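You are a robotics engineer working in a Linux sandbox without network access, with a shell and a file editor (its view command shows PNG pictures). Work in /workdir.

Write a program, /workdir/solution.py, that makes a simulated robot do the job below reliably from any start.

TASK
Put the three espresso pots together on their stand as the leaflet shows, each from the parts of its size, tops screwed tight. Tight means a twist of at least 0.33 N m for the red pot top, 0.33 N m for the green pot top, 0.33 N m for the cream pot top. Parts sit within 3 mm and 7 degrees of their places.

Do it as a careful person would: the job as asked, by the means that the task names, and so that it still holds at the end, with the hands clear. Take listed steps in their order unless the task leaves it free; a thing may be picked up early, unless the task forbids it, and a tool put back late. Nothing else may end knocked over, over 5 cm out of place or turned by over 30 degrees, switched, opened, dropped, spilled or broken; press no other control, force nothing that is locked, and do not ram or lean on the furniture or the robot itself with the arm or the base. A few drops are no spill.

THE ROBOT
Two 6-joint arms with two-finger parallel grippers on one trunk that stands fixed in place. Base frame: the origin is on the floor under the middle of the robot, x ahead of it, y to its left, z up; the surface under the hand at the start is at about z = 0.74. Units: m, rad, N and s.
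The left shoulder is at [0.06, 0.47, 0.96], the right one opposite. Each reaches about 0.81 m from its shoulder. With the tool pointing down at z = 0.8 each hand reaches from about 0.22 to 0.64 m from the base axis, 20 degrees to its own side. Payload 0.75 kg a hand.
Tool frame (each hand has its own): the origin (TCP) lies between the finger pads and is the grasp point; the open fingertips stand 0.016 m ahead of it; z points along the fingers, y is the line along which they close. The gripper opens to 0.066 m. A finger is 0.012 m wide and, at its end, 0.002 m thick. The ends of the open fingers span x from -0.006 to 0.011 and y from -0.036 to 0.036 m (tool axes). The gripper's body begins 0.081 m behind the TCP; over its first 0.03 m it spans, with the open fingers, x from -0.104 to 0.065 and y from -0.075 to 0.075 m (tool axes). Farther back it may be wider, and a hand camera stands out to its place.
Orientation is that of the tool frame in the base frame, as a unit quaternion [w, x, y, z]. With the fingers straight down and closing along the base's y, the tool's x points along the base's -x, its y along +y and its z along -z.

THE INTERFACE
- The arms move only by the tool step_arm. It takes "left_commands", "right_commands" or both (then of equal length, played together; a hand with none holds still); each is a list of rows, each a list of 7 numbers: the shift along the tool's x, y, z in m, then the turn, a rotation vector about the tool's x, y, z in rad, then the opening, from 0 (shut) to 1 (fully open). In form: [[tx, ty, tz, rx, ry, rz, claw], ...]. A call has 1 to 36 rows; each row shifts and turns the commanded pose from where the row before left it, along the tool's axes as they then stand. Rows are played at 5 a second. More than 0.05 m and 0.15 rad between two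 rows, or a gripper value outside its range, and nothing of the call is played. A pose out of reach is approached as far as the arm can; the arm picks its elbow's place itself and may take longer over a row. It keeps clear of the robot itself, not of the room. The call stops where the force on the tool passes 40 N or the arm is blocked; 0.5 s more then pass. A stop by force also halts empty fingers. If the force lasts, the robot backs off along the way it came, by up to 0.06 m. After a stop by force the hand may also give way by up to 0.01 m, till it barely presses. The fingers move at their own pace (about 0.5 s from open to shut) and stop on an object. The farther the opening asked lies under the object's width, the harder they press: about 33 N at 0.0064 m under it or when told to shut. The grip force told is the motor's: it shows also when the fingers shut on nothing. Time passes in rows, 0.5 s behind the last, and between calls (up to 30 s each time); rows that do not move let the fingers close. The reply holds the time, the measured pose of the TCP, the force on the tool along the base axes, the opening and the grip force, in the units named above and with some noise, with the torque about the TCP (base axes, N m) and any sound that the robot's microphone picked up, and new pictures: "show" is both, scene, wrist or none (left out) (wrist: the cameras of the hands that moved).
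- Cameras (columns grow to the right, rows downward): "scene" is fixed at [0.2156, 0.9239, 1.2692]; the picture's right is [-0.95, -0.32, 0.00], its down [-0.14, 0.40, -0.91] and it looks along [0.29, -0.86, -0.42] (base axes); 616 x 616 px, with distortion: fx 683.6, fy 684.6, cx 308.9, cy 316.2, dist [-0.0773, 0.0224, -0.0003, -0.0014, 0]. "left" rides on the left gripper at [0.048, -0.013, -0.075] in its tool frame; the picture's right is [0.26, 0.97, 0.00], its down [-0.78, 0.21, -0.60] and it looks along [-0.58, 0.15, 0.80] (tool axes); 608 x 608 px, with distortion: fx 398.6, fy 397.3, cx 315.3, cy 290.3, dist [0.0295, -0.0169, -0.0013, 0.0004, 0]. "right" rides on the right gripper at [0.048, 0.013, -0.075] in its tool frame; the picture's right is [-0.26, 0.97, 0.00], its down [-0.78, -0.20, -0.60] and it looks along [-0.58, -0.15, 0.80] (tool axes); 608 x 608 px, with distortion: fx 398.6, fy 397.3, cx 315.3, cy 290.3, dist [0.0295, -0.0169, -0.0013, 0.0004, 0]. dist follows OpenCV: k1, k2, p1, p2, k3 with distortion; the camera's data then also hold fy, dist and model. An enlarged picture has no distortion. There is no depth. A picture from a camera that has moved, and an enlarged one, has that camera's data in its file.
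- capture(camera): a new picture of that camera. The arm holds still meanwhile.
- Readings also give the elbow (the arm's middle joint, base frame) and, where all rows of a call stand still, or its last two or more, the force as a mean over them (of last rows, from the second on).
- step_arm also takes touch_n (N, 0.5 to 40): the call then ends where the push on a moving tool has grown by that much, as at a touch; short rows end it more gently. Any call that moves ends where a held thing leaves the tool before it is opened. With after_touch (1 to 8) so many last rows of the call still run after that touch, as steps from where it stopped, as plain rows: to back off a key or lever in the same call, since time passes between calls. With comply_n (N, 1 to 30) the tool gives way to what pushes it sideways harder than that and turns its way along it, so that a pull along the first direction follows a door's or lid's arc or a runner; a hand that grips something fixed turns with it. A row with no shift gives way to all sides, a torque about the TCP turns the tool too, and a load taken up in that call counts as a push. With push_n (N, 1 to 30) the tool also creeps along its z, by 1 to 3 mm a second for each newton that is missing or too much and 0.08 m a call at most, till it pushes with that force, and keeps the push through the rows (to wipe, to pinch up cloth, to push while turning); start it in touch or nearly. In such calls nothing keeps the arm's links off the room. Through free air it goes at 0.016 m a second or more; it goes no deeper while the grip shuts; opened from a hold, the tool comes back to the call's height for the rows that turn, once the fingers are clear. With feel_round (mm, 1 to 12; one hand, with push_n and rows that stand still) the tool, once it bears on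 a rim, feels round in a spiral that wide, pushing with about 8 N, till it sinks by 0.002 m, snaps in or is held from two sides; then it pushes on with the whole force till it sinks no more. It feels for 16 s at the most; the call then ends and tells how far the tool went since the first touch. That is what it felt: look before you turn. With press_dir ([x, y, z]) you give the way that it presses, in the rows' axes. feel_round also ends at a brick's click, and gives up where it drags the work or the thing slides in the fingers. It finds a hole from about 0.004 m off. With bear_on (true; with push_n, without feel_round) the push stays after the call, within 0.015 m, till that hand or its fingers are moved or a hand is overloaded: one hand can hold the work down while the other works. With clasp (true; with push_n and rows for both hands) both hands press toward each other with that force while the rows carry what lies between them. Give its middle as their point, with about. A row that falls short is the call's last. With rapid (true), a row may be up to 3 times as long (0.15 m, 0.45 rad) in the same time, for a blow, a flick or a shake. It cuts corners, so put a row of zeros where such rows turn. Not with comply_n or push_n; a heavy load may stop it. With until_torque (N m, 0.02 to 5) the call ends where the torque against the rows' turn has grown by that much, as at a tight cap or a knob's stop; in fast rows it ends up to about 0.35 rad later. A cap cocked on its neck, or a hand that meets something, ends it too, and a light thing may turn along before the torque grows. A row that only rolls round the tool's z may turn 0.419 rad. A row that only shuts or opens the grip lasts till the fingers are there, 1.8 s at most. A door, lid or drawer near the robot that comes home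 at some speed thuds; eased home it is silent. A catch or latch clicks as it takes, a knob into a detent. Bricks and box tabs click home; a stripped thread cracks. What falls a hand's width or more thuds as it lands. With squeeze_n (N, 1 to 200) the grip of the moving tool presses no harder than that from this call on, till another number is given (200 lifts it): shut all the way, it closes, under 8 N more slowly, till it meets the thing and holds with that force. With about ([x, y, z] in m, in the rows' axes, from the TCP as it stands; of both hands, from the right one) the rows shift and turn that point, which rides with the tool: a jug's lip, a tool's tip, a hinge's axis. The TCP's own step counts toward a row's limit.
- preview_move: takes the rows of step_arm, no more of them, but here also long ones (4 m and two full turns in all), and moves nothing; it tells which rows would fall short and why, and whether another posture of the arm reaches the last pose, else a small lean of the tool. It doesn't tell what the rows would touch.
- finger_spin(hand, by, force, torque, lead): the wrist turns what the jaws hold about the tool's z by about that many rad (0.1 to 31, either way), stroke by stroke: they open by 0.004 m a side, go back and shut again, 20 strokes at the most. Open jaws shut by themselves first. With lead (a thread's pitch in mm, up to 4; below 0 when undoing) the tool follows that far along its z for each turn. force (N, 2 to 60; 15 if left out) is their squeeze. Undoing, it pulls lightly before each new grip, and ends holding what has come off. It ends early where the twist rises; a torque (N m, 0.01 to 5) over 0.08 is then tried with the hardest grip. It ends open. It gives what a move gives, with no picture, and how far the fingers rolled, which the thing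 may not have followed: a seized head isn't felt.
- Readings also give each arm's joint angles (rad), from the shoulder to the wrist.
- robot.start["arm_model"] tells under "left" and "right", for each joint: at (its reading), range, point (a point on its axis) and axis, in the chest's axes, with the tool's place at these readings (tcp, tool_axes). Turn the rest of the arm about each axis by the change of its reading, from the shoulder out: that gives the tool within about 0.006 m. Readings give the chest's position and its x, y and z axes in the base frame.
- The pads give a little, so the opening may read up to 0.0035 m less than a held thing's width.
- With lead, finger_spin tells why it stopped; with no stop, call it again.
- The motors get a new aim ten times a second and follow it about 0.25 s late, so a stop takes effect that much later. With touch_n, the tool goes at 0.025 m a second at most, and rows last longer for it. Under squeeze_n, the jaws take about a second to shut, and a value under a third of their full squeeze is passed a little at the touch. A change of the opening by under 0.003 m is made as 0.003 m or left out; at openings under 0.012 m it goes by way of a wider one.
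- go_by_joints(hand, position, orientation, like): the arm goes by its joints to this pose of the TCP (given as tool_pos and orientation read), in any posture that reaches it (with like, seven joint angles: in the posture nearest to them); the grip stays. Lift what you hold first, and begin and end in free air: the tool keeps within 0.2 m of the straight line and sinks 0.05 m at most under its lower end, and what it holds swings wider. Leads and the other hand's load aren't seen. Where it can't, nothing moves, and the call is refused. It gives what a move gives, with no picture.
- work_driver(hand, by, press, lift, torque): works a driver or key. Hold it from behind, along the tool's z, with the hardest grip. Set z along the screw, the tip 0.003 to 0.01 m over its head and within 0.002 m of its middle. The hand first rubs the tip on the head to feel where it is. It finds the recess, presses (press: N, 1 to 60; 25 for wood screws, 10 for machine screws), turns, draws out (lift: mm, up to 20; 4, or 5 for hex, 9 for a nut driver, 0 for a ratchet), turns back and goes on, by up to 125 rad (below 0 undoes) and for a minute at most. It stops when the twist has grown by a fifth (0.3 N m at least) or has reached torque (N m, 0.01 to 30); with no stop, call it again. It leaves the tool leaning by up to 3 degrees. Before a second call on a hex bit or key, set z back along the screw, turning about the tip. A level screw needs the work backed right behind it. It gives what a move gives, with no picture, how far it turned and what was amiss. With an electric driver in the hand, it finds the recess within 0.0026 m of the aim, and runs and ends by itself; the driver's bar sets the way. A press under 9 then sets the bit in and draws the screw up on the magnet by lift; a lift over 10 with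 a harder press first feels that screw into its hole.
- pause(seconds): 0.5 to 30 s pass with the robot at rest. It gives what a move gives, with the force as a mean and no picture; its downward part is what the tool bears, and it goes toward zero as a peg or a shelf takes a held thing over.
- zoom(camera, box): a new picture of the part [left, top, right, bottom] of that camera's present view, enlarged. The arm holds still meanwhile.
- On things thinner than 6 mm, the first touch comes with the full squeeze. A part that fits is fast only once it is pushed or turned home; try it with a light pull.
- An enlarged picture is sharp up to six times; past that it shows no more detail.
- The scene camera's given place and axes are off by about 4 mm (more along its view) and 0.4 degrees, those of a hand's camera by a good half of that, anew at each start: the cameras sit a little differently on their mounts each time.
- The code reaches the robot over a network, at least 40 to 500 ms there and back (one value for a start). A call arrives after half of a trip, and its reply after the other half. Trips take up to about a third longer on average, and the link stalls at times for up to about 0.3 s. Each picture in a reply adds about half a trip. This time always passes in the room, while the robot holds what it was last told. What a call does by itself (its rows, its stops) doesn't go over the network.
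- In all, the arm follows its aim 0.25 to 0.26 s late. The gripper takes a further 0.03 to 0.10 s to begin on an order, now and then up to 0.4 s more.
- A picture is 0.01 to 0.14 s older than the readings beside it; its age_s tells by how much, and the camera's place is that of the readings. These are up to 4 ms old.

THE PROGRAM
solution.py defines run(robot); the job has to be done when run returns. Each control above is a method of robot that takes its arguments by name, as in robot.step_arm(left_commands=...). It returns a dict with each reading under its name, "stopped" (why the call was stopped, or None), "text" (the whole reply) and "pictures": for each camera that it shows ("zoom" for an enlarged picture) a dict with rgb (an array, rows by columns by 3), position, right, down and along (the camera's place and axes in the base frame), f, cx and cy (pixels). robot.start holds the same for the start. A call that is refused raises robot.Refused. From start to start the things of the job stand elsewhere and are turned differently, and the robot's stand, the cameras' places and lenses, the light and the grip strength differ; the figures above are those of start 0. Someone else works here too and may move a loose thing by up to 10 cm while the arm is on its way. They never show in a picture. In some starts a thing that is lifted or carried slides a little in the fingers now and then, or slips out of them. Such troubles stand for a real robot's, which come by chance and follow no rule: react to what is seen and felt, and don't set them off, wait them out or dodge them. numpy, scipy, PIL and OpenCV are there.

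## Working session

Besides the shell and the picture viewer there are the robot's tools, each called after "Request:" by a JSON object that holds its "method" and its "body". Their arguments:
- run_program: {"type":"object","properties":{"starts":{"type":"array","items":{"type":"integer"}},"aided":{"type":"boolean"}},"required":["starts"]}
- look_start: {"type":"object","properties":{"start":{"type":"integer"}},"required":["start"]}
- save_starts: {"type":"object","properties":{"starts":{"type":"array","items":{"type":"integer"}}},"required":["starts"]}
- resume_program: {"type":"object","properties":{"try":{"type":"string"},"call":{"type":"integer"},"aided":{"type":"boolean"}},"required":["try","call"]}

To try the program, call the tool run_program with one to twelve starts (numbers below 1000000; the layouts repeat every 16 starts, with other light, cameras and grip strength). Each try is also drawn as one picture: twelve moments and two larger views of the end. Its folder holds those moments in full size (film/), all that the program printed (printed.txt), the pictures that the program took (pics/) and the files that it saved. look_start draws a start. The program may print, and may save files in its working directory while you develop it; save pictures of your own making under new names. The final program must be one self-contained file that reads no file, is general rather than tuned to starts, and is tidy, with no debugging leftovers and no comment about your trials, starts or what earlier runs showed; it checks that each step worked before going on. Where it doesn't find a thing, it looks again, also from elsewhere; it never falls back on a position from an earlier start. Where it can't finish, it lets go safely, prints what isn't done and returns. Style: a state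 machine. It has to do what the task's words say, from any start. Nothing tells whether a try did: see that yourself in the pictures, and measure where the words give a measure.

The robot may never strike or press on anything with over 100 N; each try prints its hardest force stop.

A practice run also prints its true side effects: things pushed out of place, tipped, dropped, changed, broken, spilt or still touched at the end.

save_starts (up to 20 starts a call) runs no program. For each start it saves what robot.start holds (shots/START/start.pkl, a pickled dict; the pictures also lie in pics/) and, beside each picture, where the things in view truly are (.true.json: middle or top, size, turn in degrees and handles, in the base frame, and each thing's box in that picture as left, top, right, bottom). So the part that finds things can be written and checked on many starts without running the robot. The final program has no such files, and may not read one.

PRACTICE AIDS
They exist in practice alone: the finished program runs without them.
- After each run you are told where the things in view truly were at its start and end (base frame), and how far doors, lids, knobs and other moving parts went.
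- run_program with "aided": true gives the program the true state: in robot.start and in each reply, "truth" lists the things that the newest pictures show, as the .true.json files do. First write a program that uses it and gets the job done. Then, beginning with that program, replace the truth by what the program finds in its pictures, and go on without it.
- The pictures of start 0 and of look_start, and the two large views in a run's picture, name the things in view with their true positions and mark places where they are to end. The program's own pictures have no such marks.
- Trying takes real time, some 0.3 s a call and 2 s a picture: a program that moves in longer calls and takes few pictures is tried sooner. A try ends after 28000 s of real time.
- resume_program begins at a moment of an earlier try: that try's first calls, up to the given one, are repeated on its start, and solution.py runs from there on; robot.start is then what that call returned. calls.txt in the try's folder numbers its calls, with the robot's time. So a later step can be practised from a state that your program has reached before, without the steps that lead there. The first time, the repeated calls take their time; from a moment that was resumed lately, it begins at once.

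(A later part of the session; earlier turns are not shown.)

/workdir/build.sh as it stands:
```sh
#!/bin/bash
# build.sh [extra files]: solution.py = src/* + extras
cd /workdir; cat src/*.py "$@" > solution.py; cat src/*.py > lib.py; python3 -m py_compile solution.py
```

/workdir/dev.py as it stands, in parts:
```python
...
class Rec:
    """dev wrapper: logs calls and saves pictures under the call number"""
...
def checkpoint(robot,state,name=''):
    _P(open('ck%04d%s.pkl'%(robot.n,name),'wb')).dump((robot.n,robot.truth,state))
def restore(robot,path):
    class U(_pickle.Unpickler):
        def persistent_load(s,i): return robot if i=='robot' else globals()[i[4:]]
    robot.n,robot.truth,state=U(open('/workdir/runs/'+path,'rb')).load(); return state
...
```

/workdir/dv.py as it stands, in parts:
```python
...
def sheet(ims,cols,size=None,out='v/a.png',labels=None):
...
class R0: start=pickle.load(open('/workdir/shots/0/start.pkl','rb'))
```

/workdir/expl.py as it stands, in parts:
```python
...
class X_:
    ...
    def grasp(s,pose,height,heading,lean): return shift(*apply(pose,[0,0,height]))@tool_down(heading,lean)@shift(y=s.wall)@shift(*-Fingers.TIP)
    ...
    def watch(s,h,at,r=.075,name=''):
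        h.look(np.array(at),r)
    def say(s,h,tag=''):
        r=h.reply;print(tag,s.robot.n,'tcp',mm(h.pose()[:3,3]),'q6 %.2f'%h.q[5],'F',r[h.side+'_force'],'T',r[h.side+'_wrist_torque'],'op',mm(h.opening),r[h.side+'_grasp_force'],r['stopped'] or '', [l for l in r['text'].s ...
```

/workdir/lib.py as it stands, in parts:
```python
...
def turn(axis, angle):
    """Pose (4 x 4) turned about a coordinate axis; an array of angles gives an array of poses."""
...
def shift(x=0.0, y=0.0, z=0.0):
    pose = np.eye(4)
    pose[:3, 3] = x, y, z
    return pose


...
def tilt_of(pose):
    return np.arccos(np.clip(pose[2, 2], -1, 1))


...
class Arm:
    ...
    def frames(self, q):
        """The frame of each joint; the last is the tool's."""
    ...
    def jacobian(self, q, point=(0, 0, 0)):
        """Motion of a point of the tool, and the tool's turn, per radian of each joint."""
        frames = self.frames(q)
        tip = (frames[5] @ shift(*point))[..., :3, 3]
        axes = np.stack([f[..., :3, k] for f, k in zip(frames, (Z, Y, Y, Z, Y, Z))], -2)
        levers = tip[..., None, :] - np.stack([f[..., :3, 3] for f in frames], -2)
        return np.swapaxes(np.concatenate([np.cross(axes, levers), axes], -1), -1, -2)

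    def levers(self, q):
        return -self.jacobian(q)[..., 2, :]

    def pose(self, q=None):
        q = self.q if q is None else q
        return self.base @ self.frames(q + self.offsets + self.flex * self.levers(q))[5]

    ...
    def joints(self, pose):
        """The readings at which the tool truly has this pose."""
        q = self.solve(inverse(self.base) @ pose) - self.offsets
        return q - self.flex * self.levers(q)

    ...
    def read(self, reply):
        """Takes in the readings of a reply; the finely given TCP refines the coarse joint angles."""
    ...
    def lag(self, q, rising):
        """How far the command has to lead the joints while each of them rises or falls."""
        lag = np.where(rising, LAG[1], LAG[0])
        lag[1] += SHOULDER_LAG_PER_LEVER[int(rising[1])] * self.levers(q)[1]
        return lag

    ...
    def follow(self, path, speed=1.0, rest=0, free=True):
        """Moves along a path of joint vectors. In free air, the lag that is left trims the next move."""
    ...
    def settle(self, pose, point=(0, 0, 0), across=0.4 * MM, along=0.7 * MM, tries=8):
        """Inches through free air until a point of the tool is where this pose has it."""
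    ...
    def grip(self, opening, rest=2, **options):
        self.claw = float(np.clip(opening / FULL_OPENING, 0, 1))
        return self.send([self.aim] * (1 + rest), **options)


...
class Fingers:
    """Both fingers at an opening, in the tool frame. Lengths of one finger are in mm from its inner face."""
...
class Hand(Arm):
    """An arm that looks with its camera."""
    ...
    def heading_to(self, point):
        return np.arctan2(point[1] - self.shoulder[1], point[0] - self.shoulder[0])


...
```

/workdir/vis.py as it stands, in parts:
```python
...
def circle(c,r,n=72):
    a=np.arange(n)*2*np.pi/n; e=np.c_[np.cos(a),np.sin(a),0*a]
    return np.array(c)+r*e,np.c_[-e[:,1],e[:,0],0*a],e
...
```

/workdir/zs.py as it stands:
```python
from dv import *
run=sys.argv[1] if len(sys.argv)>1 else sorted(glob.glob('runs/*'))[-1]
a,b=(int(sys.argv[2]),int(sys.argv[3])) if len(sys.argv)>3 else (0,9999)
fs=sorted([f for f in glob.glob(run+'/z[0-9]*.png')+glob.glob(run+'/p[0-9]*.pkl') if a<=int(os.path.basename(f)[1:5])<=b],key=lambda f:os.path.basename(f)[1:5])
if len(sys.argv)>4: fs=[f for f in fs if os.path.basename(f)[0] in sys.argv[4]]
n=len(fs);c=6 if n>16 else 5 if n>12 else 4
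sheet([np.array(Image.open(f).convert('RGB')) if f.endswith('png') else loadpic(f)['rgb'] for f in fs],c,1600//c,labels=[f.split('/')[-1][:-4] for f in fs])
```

Request:
{"method": "resume_program", "body": {"try": "017_start0", "call": 354}}

```text
start 0: the program ran to its end; ended at 492 s after 44 calls; force stops 0; side effects: pot small top is still touched; picture: runs/021_start0/film.png
truly, at the start (base frame, m): pot stand middle [0.471, -0.042, 0.749], turned -71.0 degrees; small pot boiler middle [0.518, 0.223, 0.773], turned -152.0 degrees; small coffee basket middle [0.712, -0.334, 0.763], turned -54.0 degrees; small gasket middle [0.459, -0.348, 0.757], turned -91.0 degrees; small filter disc middle [0.377, -0.434, 0.757], turned -91.0 degrees; red pot lid middle [0.564, -0.542, 0.756], turned -92.0 degrees; medium pot boiler middle [0.761, 0.249, 0.769], turned 99.0 degrees; medium coffee basket middle [0.712, -0.418, 0.767], turned 77.0 degrees; medium gasket middle [0.457, -0.436, 0.757], turned -91.0 degrees; medium filter disc middle [0.38, -0.258, 0.757], turned -91.0 degrees; green pot lid middle [0.414, -0.554, 0.756], turned 140.0 degrees; large pot boiler middle [0.358, 0.27, 0.781], turned -4.0 degrees; large coffee basket middle [0.755, -0.571, 0.771], turned 111.0 degrees; large gasket middle [0.46, -0.26, 0.757], turned -91.0 degrees; large filter disc middle [0.379, -0.346, 0.757], turned -91.0 degrees; cream pot lid middle [0.541, -0.349, 0.764], turned -91.0 degrees
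truly, at the end (base frame, m): pot stand middle [0.471, -0.042, 0.749], turned -71.0 degrees; small pot boiler middle [0.397, 0.007, 0.778], turned -177.0 degrees; small gasket middle [0.398, 0.005, 0.806], turned -41.0 degrees; small filter disc middle [0.397, 0.006, 0.807], turned -67.0 degrees; red pot lid middle [0.564, -0.542, 0.756], turned -92.0 degrees; medium pot boiler middle [0.761, 0.249, 0.769], turned 99.0 degrees; medium coffee basket middle [0.712, -0.418, 0.767], turned 77.0 degrees; medium filter disc middle [0.381, -0.258, 0.757], turned -91.0 degrees; green pot lid middle [0.414, -0.554, 0.756], turned 140.0 degrees; large pot boiler middle [0.524, -0.025, 0.785], turned -52.0 degrees; large coffee basket middle [0.524, -0.025, 0.791], turned -178.0 degrees; large gasket middle [0.524, -0.024, 0.821], turned -112.0 degrees; large filter disc middle [0.524, -0.025, 0.822], turned -123.0 degrees; cream pot lid middle [0.541, -0.349, 0.764], turned -91.0 degrees; red pot top middle [0.408, 0.007, 0.83], turned 15.0 degrees; green pot top middle [0.498, 0.347, 0.783], turned 90.0 degrees
lean 0.05
top 0 call 359 sup 0.42 [1.0, -0.6, 1.0, 0.1, 1.7, -0.6]
  at [0.3, 0.2, -0.4, 1.5, 6.7, 5.8] after [0.8, 0.5, -0.4] open 7.8 23.5
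  held 373 sup 0.43 [0.3, -0.2, 0.1, 1.8, 2.7, -12.6] tilt 0.2 open 7.8
boiler [405.4, 6.8, 752.8]
True
left 7.2
 381 tcp [407.8, 4.1, 853.8] q6 0.06 F [9.7, -13.0, 14.0] T [0.29, 0.29, 0.04] op 7.6 22.2  []
 383 tcp [407.3, 4.6, 853.1] q6 0.36 F [4.8, -6.8, 10.8] T [0.14, 0.09, 0.07] op 7.6 23.1  []
 385 tcp [406.4, 4.4, 852.7] q6 0.65 F [8.2, -10.0, 11.6] T [0.26, 0.34, 0.11] op 7.6 23.2  []
 387 tcp [405.7, 4.0, 852.6] q6 0.96 F [7.4, -9.9, 11.8] T [0.14, 0.3, 0.11] op 7.8 23.2  []
 389 tcp [404.9, 3.8, 852.5] q6 1.26 F [4.4, -7.1, 11.7] T [0.04, 0.17, 0.07] op 7.8 23.7  []
 391 tcp [404.6, 3.6, 852.6] q6 1.56 F [-6.0, 6.2, 9.1] T [-0.11, 0.08, 0.11] op 7.8 23.4  []
 393 tcp [404.5, 3.7, 852.6] q6 1.86 F [-11.7, 13.2, 6.0] T [-0.19, 0.02, 0.11] op 7.8 23.8  []
 395 tcp [404.8, 4.0, 852.6] q6 2.16 F [-5.9, 7.5, 6.3] T [-0.08, 0.03, 0.1] op 7.8 23.4  []
 397 tcp [405.3, 4.6, 852.6] q6 2.46 F [-10.7, 13.9, 4.5] T [-0.21, -0.26, 0.1] op 7.8 23.8  []
```

```bash
cd /workdir; python3 zs.py; head -9 runs/021*/printed.txt; ls runs/021*|grep ck
```

```text
lean 0.05
top 0 call 359 sup 0.42 [1.0, -0.6, 1.0, 0.1, 1.7, -0.6]
  at [0.3, 0.2, -0.4, 1.5, 6.7, 5.8] after [0.8, 0.5, -0.4] open 7.8 23.5
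  held 373 sup 0.43 [0.3, -0.2, 0.1, 1.8, 2.7, -12.6] tilt 0.2 open 7.8
boiler [405.4, 6.8, 752.8]
True
left 7.2
 381 tcp [407.8, 4.1, 853.8] q6 0.06 F [9.7, -13.0, 14.0] T [0.29, 0.29, 0.04] op 7.6 22.2  []
 383 tcp [407.3, 4.6, 853.1] q6 0.36 F [4.8, -6.8, 10.8] T [0.14, 0.09, 0.07] op 7.6 23.1  []
ck0376.pkl
ck0382.pkl
ck0398.pkl
```

View /workdir/v/a.png

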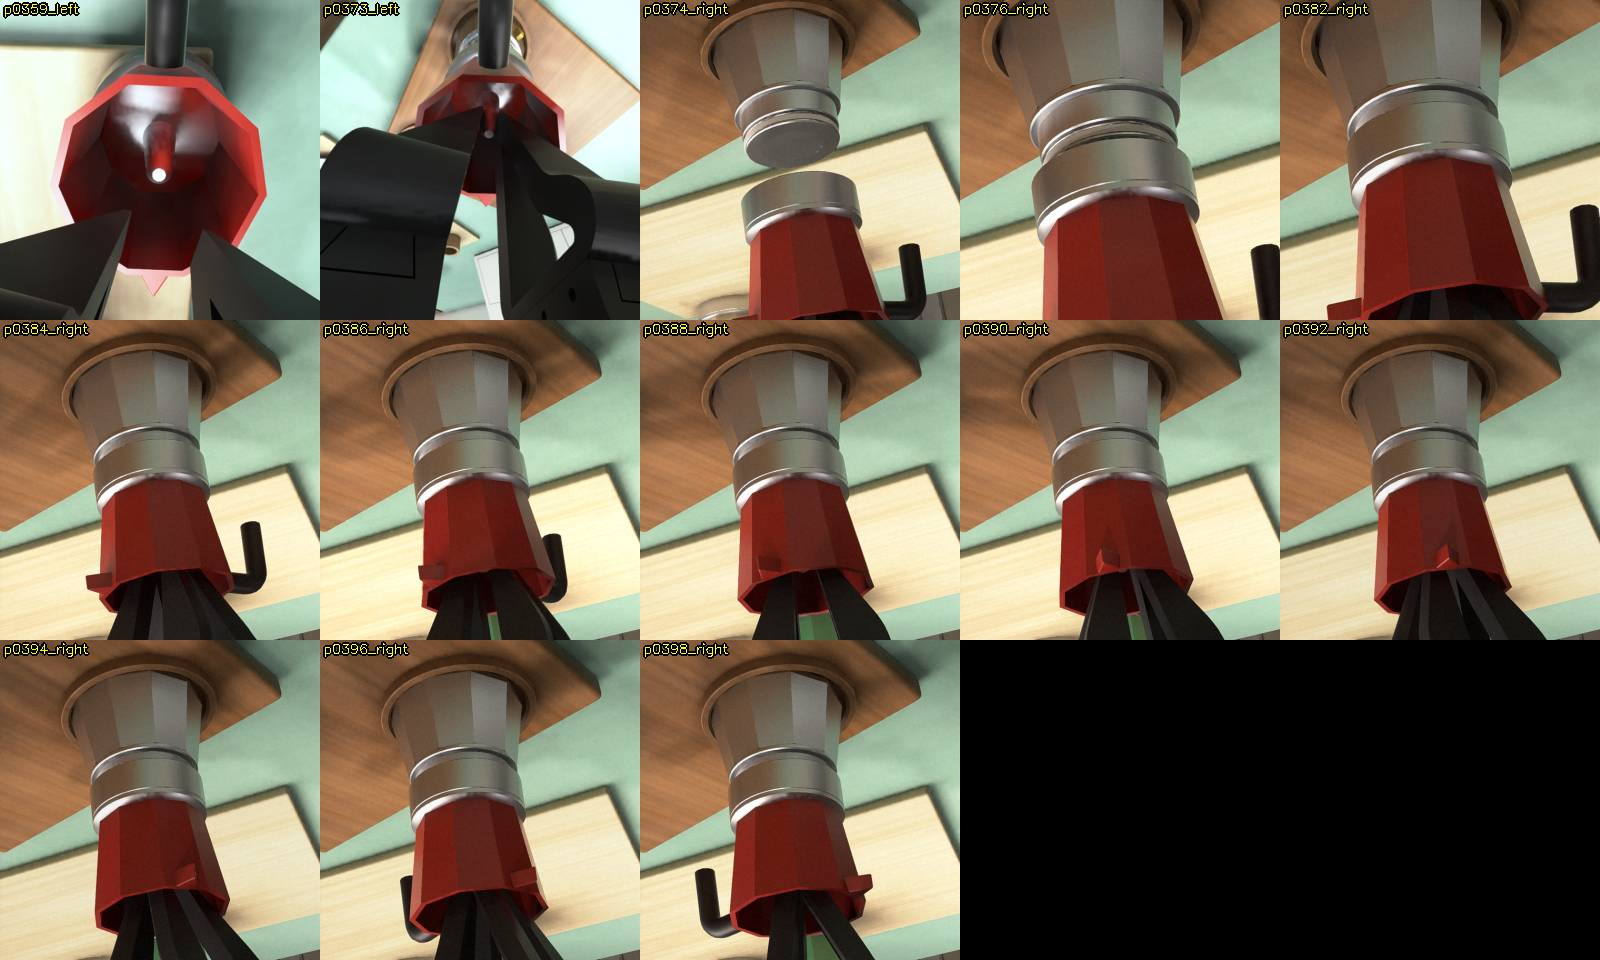

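```bash
cd /workdir; cat > exp.py <<'EOF'
def run(robot):
    robot=Rec(robot); s=restore(robot,'021_start0/ck0398.pkl'); robot.scene=s.scene
    P=s.parts; h,o=s.hands
    b=P['top',0]; bo=P['boiler',0]; c=bo.pose[:3,3]
    h.grip(.017,rest=1); s.watch(o,c+[0,0,.06])
    G=s.grasp(shift(*c),.047+.062-.026,h.heading_to(c),.03)
    h.follow(np.linspace(h.q,h.joints(G),10),speed=1.5); h.settle(G,Fingers.TIP,across=.0007,along=.002); s.say(h); checkpoint(robot,s)
    for k in range(7):
        h.read(robot.finger_spin(hand='left',by=2.5,force=25,lead=2,torque=.4)); s.say(h); s.watch(o,c+[0,0,.06])
EOF
./build.sh dev.py expl.py exp.py; python3 mock.py 021_start0 398 2>&1 | tail -1 | cut -c1-200
```

```text
 422 tcp [406.0, 5.2, 851.8] q6 0.05 F [0, 0, 0] T [0, 0, 0] op 17.0 0  ['']
```

Request:
{"method": "resume_program", "body": {"try": "021_start0", "call": 398}}

```text
start 0: the program ran to its end; ended at 656 s after 19 calls; force stops 0; side effects: none; picture: runs/022_start0/film.png
truly, at the start (base frame, m): pot stand middle [0.471, -0.042, 0.749], turned -71.0 degrees; small pot boiler middle [0.518, 0.223, 0.773], turned -152.0 degrees; small coffee basket middle [0.712, -0.334, 0.763], turned -54.0 degrees; small gasket middle [0.459, -0.348, 0.757], turned -91.0 degrees; small filter disc middle [0.377, -0.434, 0.757], turned -91.0 degrees; red pot lid middle [0.564, -0.542, 0.756], turned -92.0 degrees; medium pot boiler middle [0.761, 0.249, 0.769], turned 99.0 degrees; medium coffee basket middle [0.712, -0.418, 0.767], turned 77.0 degrees; medium gasket middle [0.457, -0.436, 0.757], turned -91.0 degrees; medium filter disc middle [0.38, -0.258, 0.757], turned -91.0 degrees; green pot lid middle [0.414, -0.554, 0.756], turned 140.0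 degrees; large pot boiler middle [0.358, 0.27, 0.781], turned -4.0 degrees; large coffee basket middle [0.755, -0.571, 0.771], turned 111.0 degrees; large gasket middle [0.46, -0.26, 0.757], turned -91.0 degrees; large filter disc middle [0.379, -0.346, 0.757], turned -91.0 degrees; cream pot lid middle [0.541, -0.349, 0.764], turned -91.0 degrees
truly, at the end (base frame, m): pot stand middle [0.471, -0.042, 0.749], turned -71.0 degrees; small pot boiler middle [0.392, 0.008, 0.78], turned 123.0 degrees; medium pot boiler middle [0.761, 0.249, 0.769], turned 99.0 degrees; medium coffee basket middle [0.712, -0.418, 0.767], turned 77.0 degrees; medium filter disc middle [0.381, -0.258, 0.757], turned -91.0 degrees; green pot lid middle [0.414, -0.554, 0.756], turned 140.0 degrees; large pot boiler middle [0.524, -0.025, 0.785], turned -52.0 degrees; large coffee basket middle [0.524, -0.025, 0.791], turned -178.0 degrees; large gasket middle [0.524, -0.025, 0.821], turned -112.0 degrees; large filter disc middle [0.524, -0.025, 0.822], turned -123.0 degrees; cream pot lid middle [0.541, -0.349, 0.764], turned -91.0 degrees; red pot top middle [0.39, 0.003, 0.832], turned -149.0 degrees; green pot top middle [0.498, 0.347, 0.783], turned 90.0 degrees; cream pot top middle [0.611, 0.392, 0.787], turned -68.0 degrees; funnel board middle [0.501, -0.349, 0.765], turned -91.0 degrees; boiler board middle [0.506, 0.283, 0.744], turned -90.0 degrees
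 403 tcp [407.3, 4.3, 853.8] q6 0.05 F [-12.1, 15.5, -0.1] T [-0.14, 0.0, -0.01] op 16.7 0.2  []
 404 tcp [405.3, 7.3, 852.9] q6 2.55 F [2.9, -3.1, 0.5] T [0.02, 0.09, 0.05] op 14.4 0.1  ['fingers rolled: 2.496', 'strokes: 2']
 406 tcp [402.7, 8.0, 857.5] q6 3.06 F [-11.6, 17.0, -4.1] T [-0.37, -0.19, 0.0] op 27.9 0.1 the force on the tool changed by as much as was asked; the commanded pose is now the measured one ['stopped: the force on the tool changed by as much as was asked; the commanded pose is now the measured one', 'fingers rolled: 0.035', 'strokes: 2']
 408 tcp [401.4, 8.0, 858.1] q6 2.72 F [8.6, -12.0, 1.3] T [0.3, 0.14, 0.05] op 6.8 25.8 the arm has no room for the strokes ['fingers rolled: 0.052', 'strokes: 3', 'stopped: the arm has no room for the strokes']
 410 tcp [401.3, 7.7, 858.6] q6 3.06 F [5.8, -4.8, 1.1] T [0.05, 0.16, 0.07] op 7.0 28.0 the arm has no room for the strokes ['fingers rolled: 0.052', 'strokes: 3', 'stopped: the arm has no room for the strokes']
 412 tcp [398.3, 4.3, 867.0] q6 3.06 F [-4.4, 4.9, -2.2] T [-0.54, -0.15, -0.01] op 34.0 0.1 the force on the tool changed by as much as was asked; the commanded pose is now the measured one ['stopped: the force on the tool changed by as much as was asked; the commanded pose is now the measured one', 'fingers rolled: 0.017', 'strokes: 1']
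 414 tcp [398.0, 4.2, 872.5] q6 3.06 F [4.1, -5.9, 4.0] T [0.36, 0.14, 0.03] op 0.0 6.4 the jaws are shut, and hold nothing ['fingers rolled: 0.0', 'strokes: 0', 'stopped: the jaws are shut, and hold nothing']
 416 tcp [398.0, 4.5, 871.9] q6 3.06 F [4.5, -7.0, 3.4] T [0.25, 0.29, 0.03] op 0.0 6.1 the jaws are shut, and hold nothing ['fingers rolled: 0.0', 'strokes: 0', 'stopped: the jaws are shut, and hold nothing']
```

```bash
cd /workdir; python3 zs.py; ls runs/022*|grep ck
```

```text
ck0403.pkl
```

View /workdir/v/a.png

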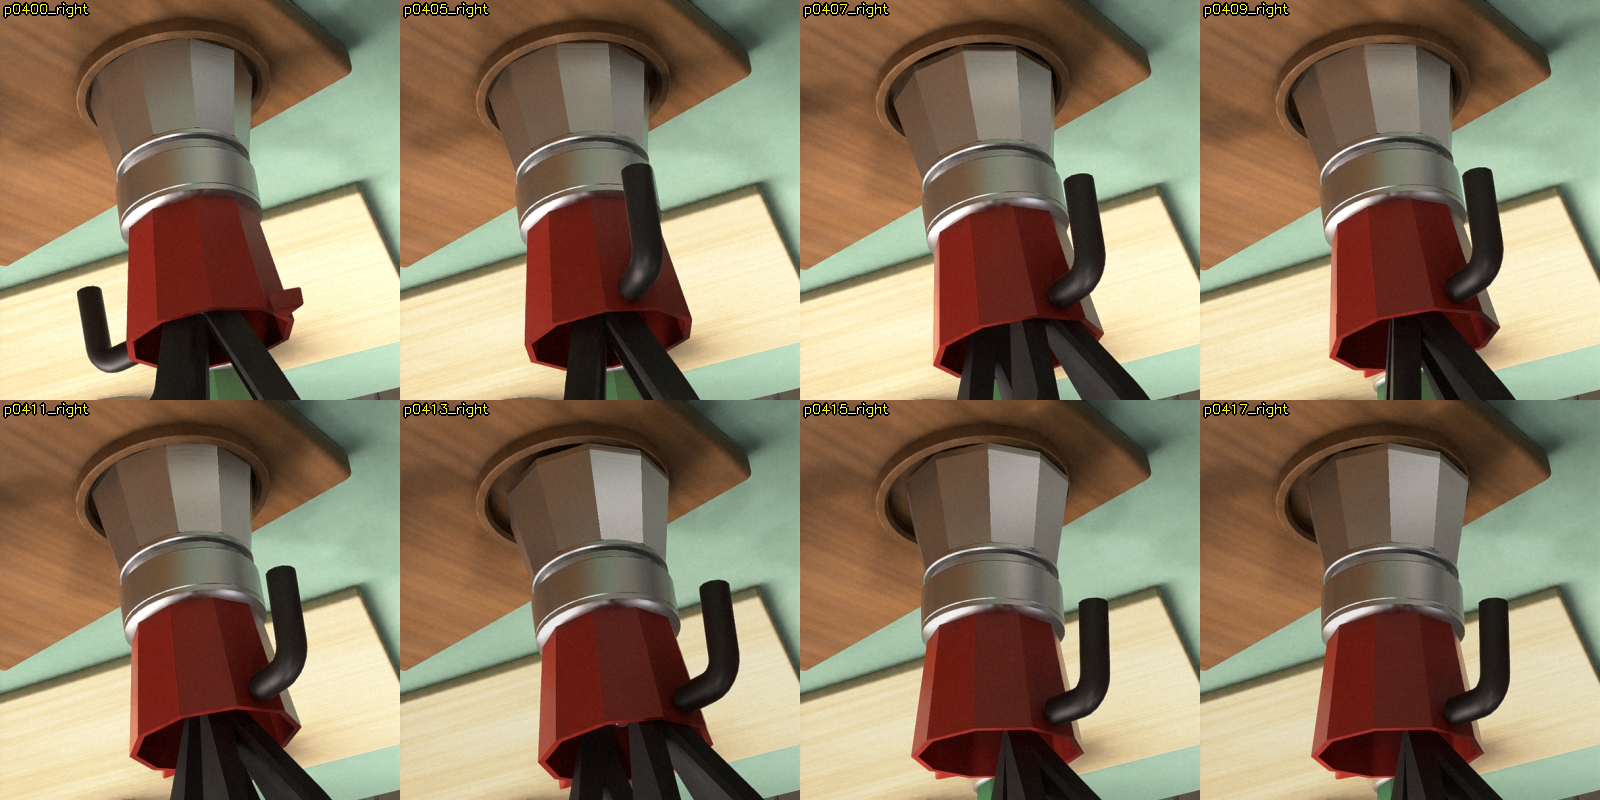

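```bash
cd /workdir; cat > stiff.py <<'EOF'
from dv import *
H={s:Hand(R0,s) for s in('left','right')};D=[]
for run in sys.argv[1:]:
    R={}
    for l in open(run+'/log.jsonl'):
        d=json.loads(l);R[d['n']]=d
    for l in open(run+'/lag.jsonl'):
        n,side,k,q0,q,aim,goal,rising,op=json.loads(l);r=R[n];h=H[side];q=np.array(q)
        if r['stopped']:continue
        tau=-h.jacobian(q).T@np.r_[r[side+'_force'],r[side+'_wrist_torque']]
        D.append(np.r_[np.array(aim)-q,tau,h.levers(q),r[side+'_wrist_torque'][2],tilt_of(h.frames(q)[5]@turn(X,np.pi))])
D=np.array(D);ims=[]
for j in range(6):
    x,y=D[:,j],D[:,6+j];A=np.c_[x,np.ones(len(x)),D[:,12+j]];c=np.linalg.lstsq(A,y,rcond=None)[0];print(j,c,np.std(y-A@c),np.std(y))
    im=np.full((330,500,3),255,np.uint8);sx,sy=240/np.abs(x).max(),160/np.abs(y).max();cv2.line(im,(0,165),(500,165),(200,200,200));cv2.line(im,(250,0),(250,330),(200,200,200))
    for a,b in zip(x,y):cv2.circle(im,(int(250+a*sx),int(165-b*sy)),1,(255,0,0),-1)
    ims.append(im);print('  range',np.abs(x).max(),np.abs(y).max())
sheet(ims,3,labels=range(6))
for lo in(0,.2,.4,.6):
    m=(D[:,-1]>lo)&(D[:,-1]<lo+.2);print('lean',lo,m.sum(),np.percentile(D[m,-2],[2,16,50,84,98]))
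EOF
python3 stiff.py runs/013_start0 runs/017_start0 runs/020_start0 runs/021_start0
```

```text
0 [15.508 -0.045  0.   ] 0.4355445048360489 0.43934197753613613
  range 0.022178575156587294 1.781795051431767
1 [86.732  0.601  0.865] 1.8175144247944957 2.28798135028722
  range 0.06343931219134791 9.325723521756158
2 [96.467 -1.876  7.348] 2.426282078677441 2.6344048564994105
  range 0.06238762751223126 7.769211294647159
3 [ 2.332  0.004 -0.587] 0.15216556621209967 0.15332346833754135
  range 0.024034798873193708 0.5410325465239721
4 [ 6.621 -0.873  0.177] 1.630719547986374 1.631726940872737
  range 0.029670533886496875 4.822846338326714
5 [0.792 0.004 0.   ] 0.042454121227315365 0.04286240358836474
  range 0.029830831168051297 0.12306435297978159
lean 0 195 [-0.09 -0.04  0.    0.05  0.11]
lean 0.2 29 [-0.122 -0.075 -0.01   0.03   0.084]
lean 0.4 113 [-0.225 -0.081  0.     0.131  0.238]
lean 0.6 34 [-0.2   -0.027  0.02   0.184  0.24 ]
```

View /workdir/v/a.png

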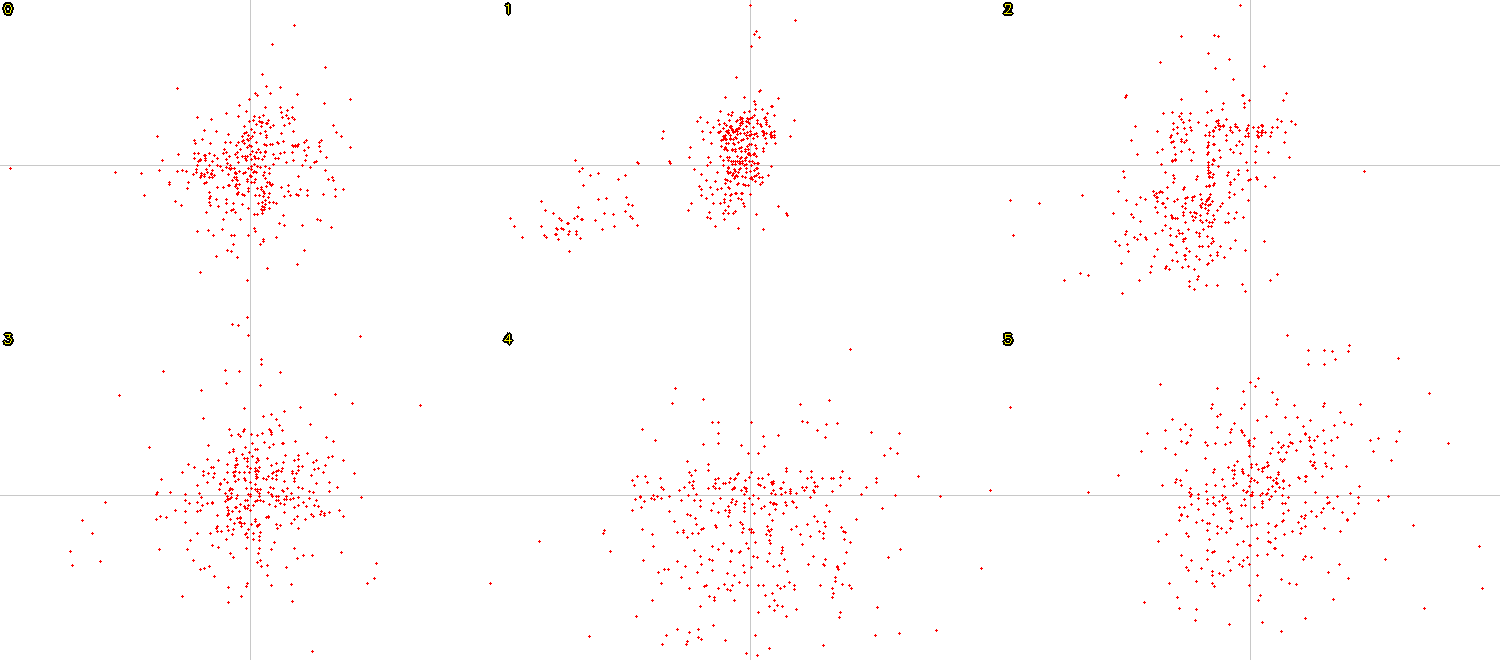

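```bash
cd /workdir; ls; wc -l src/*.py dev.py expl.py exp.py mock.py zs.py; cat src/10_base.py src/20_arm.py
```

```text
__pycache__
build.sh
cal2.py
cal3.pkl
cal3.py
dev.py
devlib.py
dv.py
e1.py
e2.py
exp.py
expl.py
fing.py
fitstand.py
fs2.py
hy.py
kin.py
lag.pkl
lag0.py
lag1.py
lag2.py
lib.py
m0.py
mock.py
mont.py
pics
runs
shots
shp.py
side.py
solution.py
src
st.py
stand0.pkl
stand1.pkl
start0
stiff.py
tp.pkl
tp.py
tp2.py
truth.py
v
vis.py
zs.py
   83 src/10_base.py
  220 src/20_arm.py
  171 src/30_vision.py
  135 src/40_shapes.py
  101 src/50_hand.py
   60 dev.py
  104 expl.py
    9 exp.py
   35 mock.py
    7 zs.py
  925 total
import itertools

import cv2
import numpy as np
from scipy.optimize import least_squares
from scipy.spatial.transform import Rotation

MM = 0.001
DEG = np.pi / 180
X, Y, Z = 0, 1, 2
TABLE = 0.74
BOARD = TABLE + 8 * MM


class Trouble(Exception):
    """A step did not have the outcome that it should have."""


# ---------------------------------------------------------------- geometry

def turn(axis, angle):
    """Pose (4 x 4) turned about a coordinate axis; an array of angles gives an array of poses."""
    angle = np.asarray(angle, float)
    pose = np.zeros(angle.shape + (4, 4)) + np.eye(4)
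    i, j = (axis + 1) % 3, (axis + 2) % 3
    pose[..., i, i] = pose[..., j, j] = np.cos(angle)
    pose[..., j, i] = np.sin(angle)
    pose[..., i, j] = -np.sin(angle)
    return pose


def shift(x=0.0, y=0.0, z=0.0):
    pose = np.eye(4)
    pose[:3, 3] = x, y, z
    return pose


def nudged(pose, step):
    """The pose shifted by step[:3] and turned about its own origin by step[3:], in the outer axes."""
    result = pose.copy()
    result[:3, 3] += step[:3]
    result[:3, :3] = cv2.Rodrigues(np.array(step[3:6], float))[0] @ pose[:3, :3]
    return result


def between(first, second):
    """The step that nudges the first pose into the second."""
    twist = Rotation.from_matrix(second[:3, :3] @ first[:3, :3].T).as_rotvec()
    return np.r_[second[:3, 3] - first[:3, 3], twist]


def inverse(pose):
    return np.linalg.inv(pose)


def apply(pose, points):
    return np.asarray(points) @ np.swapaxes(pose[..., :3, :3], -1, -2) + (
        pose[..., None, :3, 3] if pose.ndim > 2 else pose[:3, 3])


def length(vectors):
    return np.linalg.norm(vectors, axis=-1)


def unit(vectors):
    return vectors / (length(vectors)[..., None] + 1e-12)


def wrapped(angle, period=2 * np.pi):
    return (angle + period / 2) % period - period / 2


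def tilt_of(pose):
    return np.arccos(np.clip(pose[2, 2], -1, 1))


def yaw_of(pose):
    return np.arctan2(pose[1, 0] - pose[0, 1], pose[0, 0] + pose[1, 1])


def tool_down(heading, lean=0.0):
    """Tool pose with the fingers down, leant toward the heading and closing across it."""
    return turn(Z, heading) @ turn(Y, np.pi - lean)


# ---------------------------------------------------------------- the arms

UPPER_ARM, FOREARM, HAND, ELBOW_BEND = 0.3059, 0.3001, 0.1998, 0.196
FULL_OPENING = 66 * MM
REAL_JOINTS = [0, 1, 3, 4, 5, 6]
JOINT_RANGE = np.array([[-3.0, -1.7, 0.5, -2.95, 0.25, -3.0], [3.0, 1.17, 3.0, 2.95, 2.14, 3.0]])
LAG = np.array([[-2, 0, -7, -1, -5, -2], [2, 6, 1, 1, -1, 2]]) * 1e-3
SHOULDER_LAG_PER_LEVER = np.array([-0.09, -0.025])
STEP_DOUBT = np.array([1.2, 1.5, 2.5, 2, 2.5, 3]) * 1e-3
REVERSAL_DOUBT = np.array([1.6, 9, 4, 2.2, 3.2, 3.5]) * 1e-3


class Arm:
    """Kinematics of one arm, and moves that allow for the sag and friction of its soft joints.

    Joint vectors are as the motors read them. Poses are true ones: they include the joint
    offsets, the flex and the base's misplacement that the calibration has found.
    """

    def __init__(self, robot, side):
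        self.robot, self.side = robot, side
        self.mirror = -1 if side == "left" else 1
        self.signs = np.array([self.mirror, 1, 1, self.mirror, 1, self.mirror])
        start = robot.start
        self.shoulder = np.add(start["arm_model"][side]["point"][1], start["chest position"])
        self.offsets, self.flex, self.base = np.zeros(6), np.zeros(6), np.eye(4)
        self.trim = np.zeros(6)
        self.rising = np.ones(6, bool)
        self.claw = 1.0
        self.read(start)
        self.aim = self.q.copy()
        tool = self.frames(self.q)[5]
        self.mount = inverse(tool) @ camera_pose(start["pictures"][side])

    def frames(self, q):
        """The frame of each joint; the last is the tool's."""
        q = np.asarray(q)
        waist = shift(*self.shoulder) @ turn(Z, q[..., 0])
        upper = waist @ turn(Y, q[..., 1] + ELBOW_BEND)
        fore = upper @ shift(z=UPPER_ARM) @ turn(Y, q[..., 2] - ELBOW_BEND)
        roll = fore @ shift(z=FOREARM) @ turn(Z, q[..., 3])
        wrist = roll @ turn(Y, q[..., 4])
        return waist, upper, fore, roll, wrist, wrist @ shift(z=HAND) @ turn(Z, q[..., 5])

    def jacobian(self, q, point=(0, 0, 0)):
        """Motion of a point of the tool, and the tool's turn, per radian of each joint."""
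        frames = self.frames(q)
        tip = (frames[5] @ shift(*point))[..., :3, 3]
        axes = np.stack([f[..., :3, k] for f, k in zip(frames, (Z, Y, Y, Z, Y, Z))], -2)
        levers = tip[..., None, :] - np.stack([f[..., :3, 3] for f in frames], -2)
        return np.swapaxes(np.concatenate([np.cross(axes, levers), axes], -1), -1, -2)

    def levers(self, q):
        return -self.jacobian(q)[..., 2, :]

    def pose(self, q=None):
        q = self.q if q is None else q
        return self.base @ self.frames(q + self.offsets + self.flex * self.levers(q))[5]

    def solve(self, pose):
        """Joint angles of an ideal arm for a tool pose; NaN where it is out of reach."""
        wrist = pose[..., :3, 3] - HAND * pose[..., :3, 2] - self.shoulder
        waist = np.arctan2(wrist[..., 1], wrist[..., 0])
        out, up = np.hypot(wrist[..., 0], wrist[..., 1]), wrist[..., 2]
        cosine = (out ** 2 + up ** 2 - UPPER_ARM ** 2 - FOREARM ** 2) / (2 * UPPER_ARM * FOREARM)
        bend = np.arccos(np.where(np.abs(cosine) < 1, cosine, np.nan))
        upper = np.arctan2(out, up) - np.arctan2(FOREARM * np.sin(bend), UPPER_ARM + FOREARM * np.cos(bend))
        m = turn(Y, -upper - bend) @ turn(Z, -waist) @ pose
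        return np.stack([waist, upper - ELBOW_BEND, bend + ELBOW_BEND,
                         np.arctan2(m[..., 1, 2], m[..., 0, 2]), np.arccos(np.clip(m[..., 2, 2], -1, 1)),
                         np.arctan2(m[..., 2, 1], -m[..., 2, 0])], -1)

    def joints(self, pose):
        """The readings at which the tool truly has this pose."""
        q = self.solve(inverse(self.base) @ pose) - self.offsets
        return q - self.flex * self.levers(q)

    def margin(self, q):
        """How far joint vectors stay within the usable range; negative if they do not."""
        return np.nan_to_num(np.minimum(q - JOINT_RANGE[0], JOINT_RANGE[1] - q).min(-1), nan=-1.0)

    def read(self, reply):
        """Takes in the readings of a reply; the finely given TCP refines the coarse joint angles."""
        q = np.array(reply[self.side + "_joint angles"])[REAL_JOINTS] * self.signs
        slope = self.jacobian(q)[:3]
        miss = reply[self.side + "_tool_pos"] - self.frames(q)[5][:3, 3]
        self.q = q + slope.T @ np.linalg.solve(slope @ slope.T + 0.03 * np.eye(3), miss)
        self.opening = reply[self.side + "_opening"]
        self.reply = reply
        return reply

    def lag(self, q, rising):
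        """How far the command has to lead the joints while each of them rises or falls."""
        lag = np.where(rising, LAG[1], LAG[0])
        lag[1] += SHOULDER_LAG_PER_LEVER[int(rising[1])] * self.levers(q)[1]
        return lag

    def rows(self, aims, claw):
        """Rows for step_arm that take the commanded pose through these joint vectors."""
        rows = []
        poses = self.frames(np.vstack([self.aim, aims]))[5]
        for last, pose in zip(poses, poses[1:]):
            step = between(last, pose)
            count = int(max(length(step[:3]) / 0.049, length(step[3:]) / 0.148)) + 1
            for k in range(count):
                axes = nudged(last, step * k / count)[:3, :3]
                rows.append([*(step[:3] @ axes / count), *(step[3:] @ axes / count), claw])
        self.aim = np.array(aims[-1])
        return np.array(rows).tolist()

    def send(self, aims, **options):
        rows = self.rows(aims, self.claw)
        for first in range(0, len(rows), 36):
            command = {self.side + "_commands": rows[first:first + 36]}
            reply = self.read(self.robot.step_arm(**command, **options))
            if reply["stopped"]:
                self.aim, self.trim, self.rising[1] = self.q.copy(), np.zeros(6), True
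                raise Trouble(f"the {self.side} arm was stopped: {reply['stopped']}")
        return reply

    def synchronise(self):
        """Makes the commanded pose known again by sending the arm to where it already is."""
        self.aim = self.q + self.lag(self.q, np.array([1, 0, 0, 1, 0, 1], bool)) * 0.7
        pose = self.frames(self.aim)[5]
        x, y, z, w = Rotation.from_matrix(pose[:3, :3]).as_quat()
        self.read(self.robot.go_by_joints(hand=self.side, position=pose[:3, 3].tolist(), orientation=[w, x, y, z],
                                          like=self.reply[self.side + "_joint angles"]))

    def paced(self, path, speed):
        """One joint vector a row along the path, with a gentle start and end."""
        poses = self.frames(path)[5]
        turned = length(np.diff(poses[:, :3, :3], axis=0).reshape(-1, 9)) / np.sqrt(2)
        cost = np.max([length(np.diff(poses[:, :3, 3], axis=0)) / 0.04, turned / 0.125,
                       np.abs(np.diff(path, axis=0)).max(1) / 0.2], axis=0) / speed
        cost = np.r_[0, np.cumsum(cost + 1e-9)]
        count = int(np.ceil(cost[-1] + 1.4))
        steps = np.minimum(np.minimum(np.arange(count), np.arange(count)[::-1]) + 1.0, 2.5)
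        moments = np.cumsum(steps) / steps.sum() * cost[-1]
        return np.stack([np.interp(moments, cost, column) for column in path.T], 1)

    def follow(self, path, speed=1.0, rest=0, free=True):
        """Moves along a path of joint vectors. In free air, the lag that is left trims the next move."""
        if self.margin(path[1:]).min() < -0.04:
            raise Trouble(f"a pose is out of the {self.side} arm's reach")
        points = self.paced(path, speed)
        aims = []
        for step, q in zip(np.diff(np.vstack([path[0], points]), axis=0), points):
            self.rising = np.where(np.abs(step) > 3e-4, step > 0, self.rising)
            self.trim = self.trim * np.exp(-np.abs(step).max() / 0.2)
            aims.append(q + self.lag(q, self.rising) + self.trim)
        self.send(aims + aims[-1:] * rest)
        if free:
            self.learn_trim()

    def learn_trim(self):
        self.trim = np.clip(self.aim - self.q - self.lag(self.q, self.rising), -0.025, 0.025)

    def straight(self, *poses):
        """Joint path along straight lines from the present pose through the poses."""
        corners = [self.pose(), *poses]
        return self.joints(np.array([corners[0]] + [
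            nudged(a, between(a, b) * share) for a, b in zip(corners, corners[1:]) for share in np.linspace(0.1, 1, 10)]))

    def glide(self, *poses, **options):
        self.follow(self.straight(*poses), **options)

    def miss(self, pose, point):
        """The step that takes a point of the tool to where this pose has it."""
        return between(self.pose() @ shift(*point), pose @ shift(*point))

    def inch(self, step, point, scale):
        """A small step of a point of the tool, by the joints that are the least likely to stick or jump."""
        slope, wanted = self.jacobian(self.q, point) / scale[:, None], step / scale
        best, least = np.zeros(6), np.inf
        for chosen in map(np.array, itertools.product((False, True), repeat=6)):
            if chosen.any():
                change = np.zeros(6)
                change[chosen] = np.linalg.lstsq(slope[:, chosen], wanted, rcond=None)[0]
                doubt = np.where((change > 0) == self.rising, STEP_DOUBT, REVERSAL_DOUBT) + 0.1 * np.abs(change)
                cost = np.sum((wanted - slope @ change) ** 2) + 0.5 * np.sum((doubt * length(slope.T))[chosen] ** 2)
                if cost < least:
                    best, least = change, cost
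        rising = np.where(best != 0, best > 0, self.rising)
        aim = self.aim + best + self.lag(self.q, rising) - self.lag(self.q, self.rising)
        self.rising = rising
        self.send([aim])

    def settle(self, pose, point=(0, 0, 0), across=0.4 * MM, along=0.7 * MM, tries=8):
        """Inches through free air until a point of the tool is where this pose has it."""
        scale = np.array([across, across, along, 0.015, 0.015, 0.03])
        for left in range(tries, -1, -1):
            miss = self.miss(pose, point)
            close = max(length(miss[:2]) / across, *np.abs(miss / scale)[2:]) < 1
            if close or not left:
                self.learn_trim()
                return close
            self.inch(miss, point, scale)

    def sink(self, pose, point, press=4 * MM, stride=3 * MM):
        """Lowers a point of the tool straight toward its place until it is held up; returns the height left."""
        scale = np.array([0.4 * MM, 0.4 * MM, 1 * MM, 0.02, 0.02, 0.04])
        owed = 0.0
        while True:
            miss = self.miss(pose, point)
            if owed > press or miss[Z] > press / 2:
                return -miss[Z]
            self.inch(np.r_[miss[:2], -stride, miss[3:]], point, scale)
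            owed = max(0.0, 0.75 * owed + stride - (self.miss(pose, point)[Z] - miss[Z]))

    def grip(self, opening, rest=2, **options):
        self.claw = float(np.clip(opening / FULL_OPENING, 0, 1))
        return self.send([self.aim] * (1 + rest), **options)


def camera_pose(picture):
    pose = shift(*picture["position"])
    pose[:3, :3] = Rotation.from_matrix(np.array([picture[k] for k in ("right", "down", "along")]).T).as_matrix()
    return pose
```

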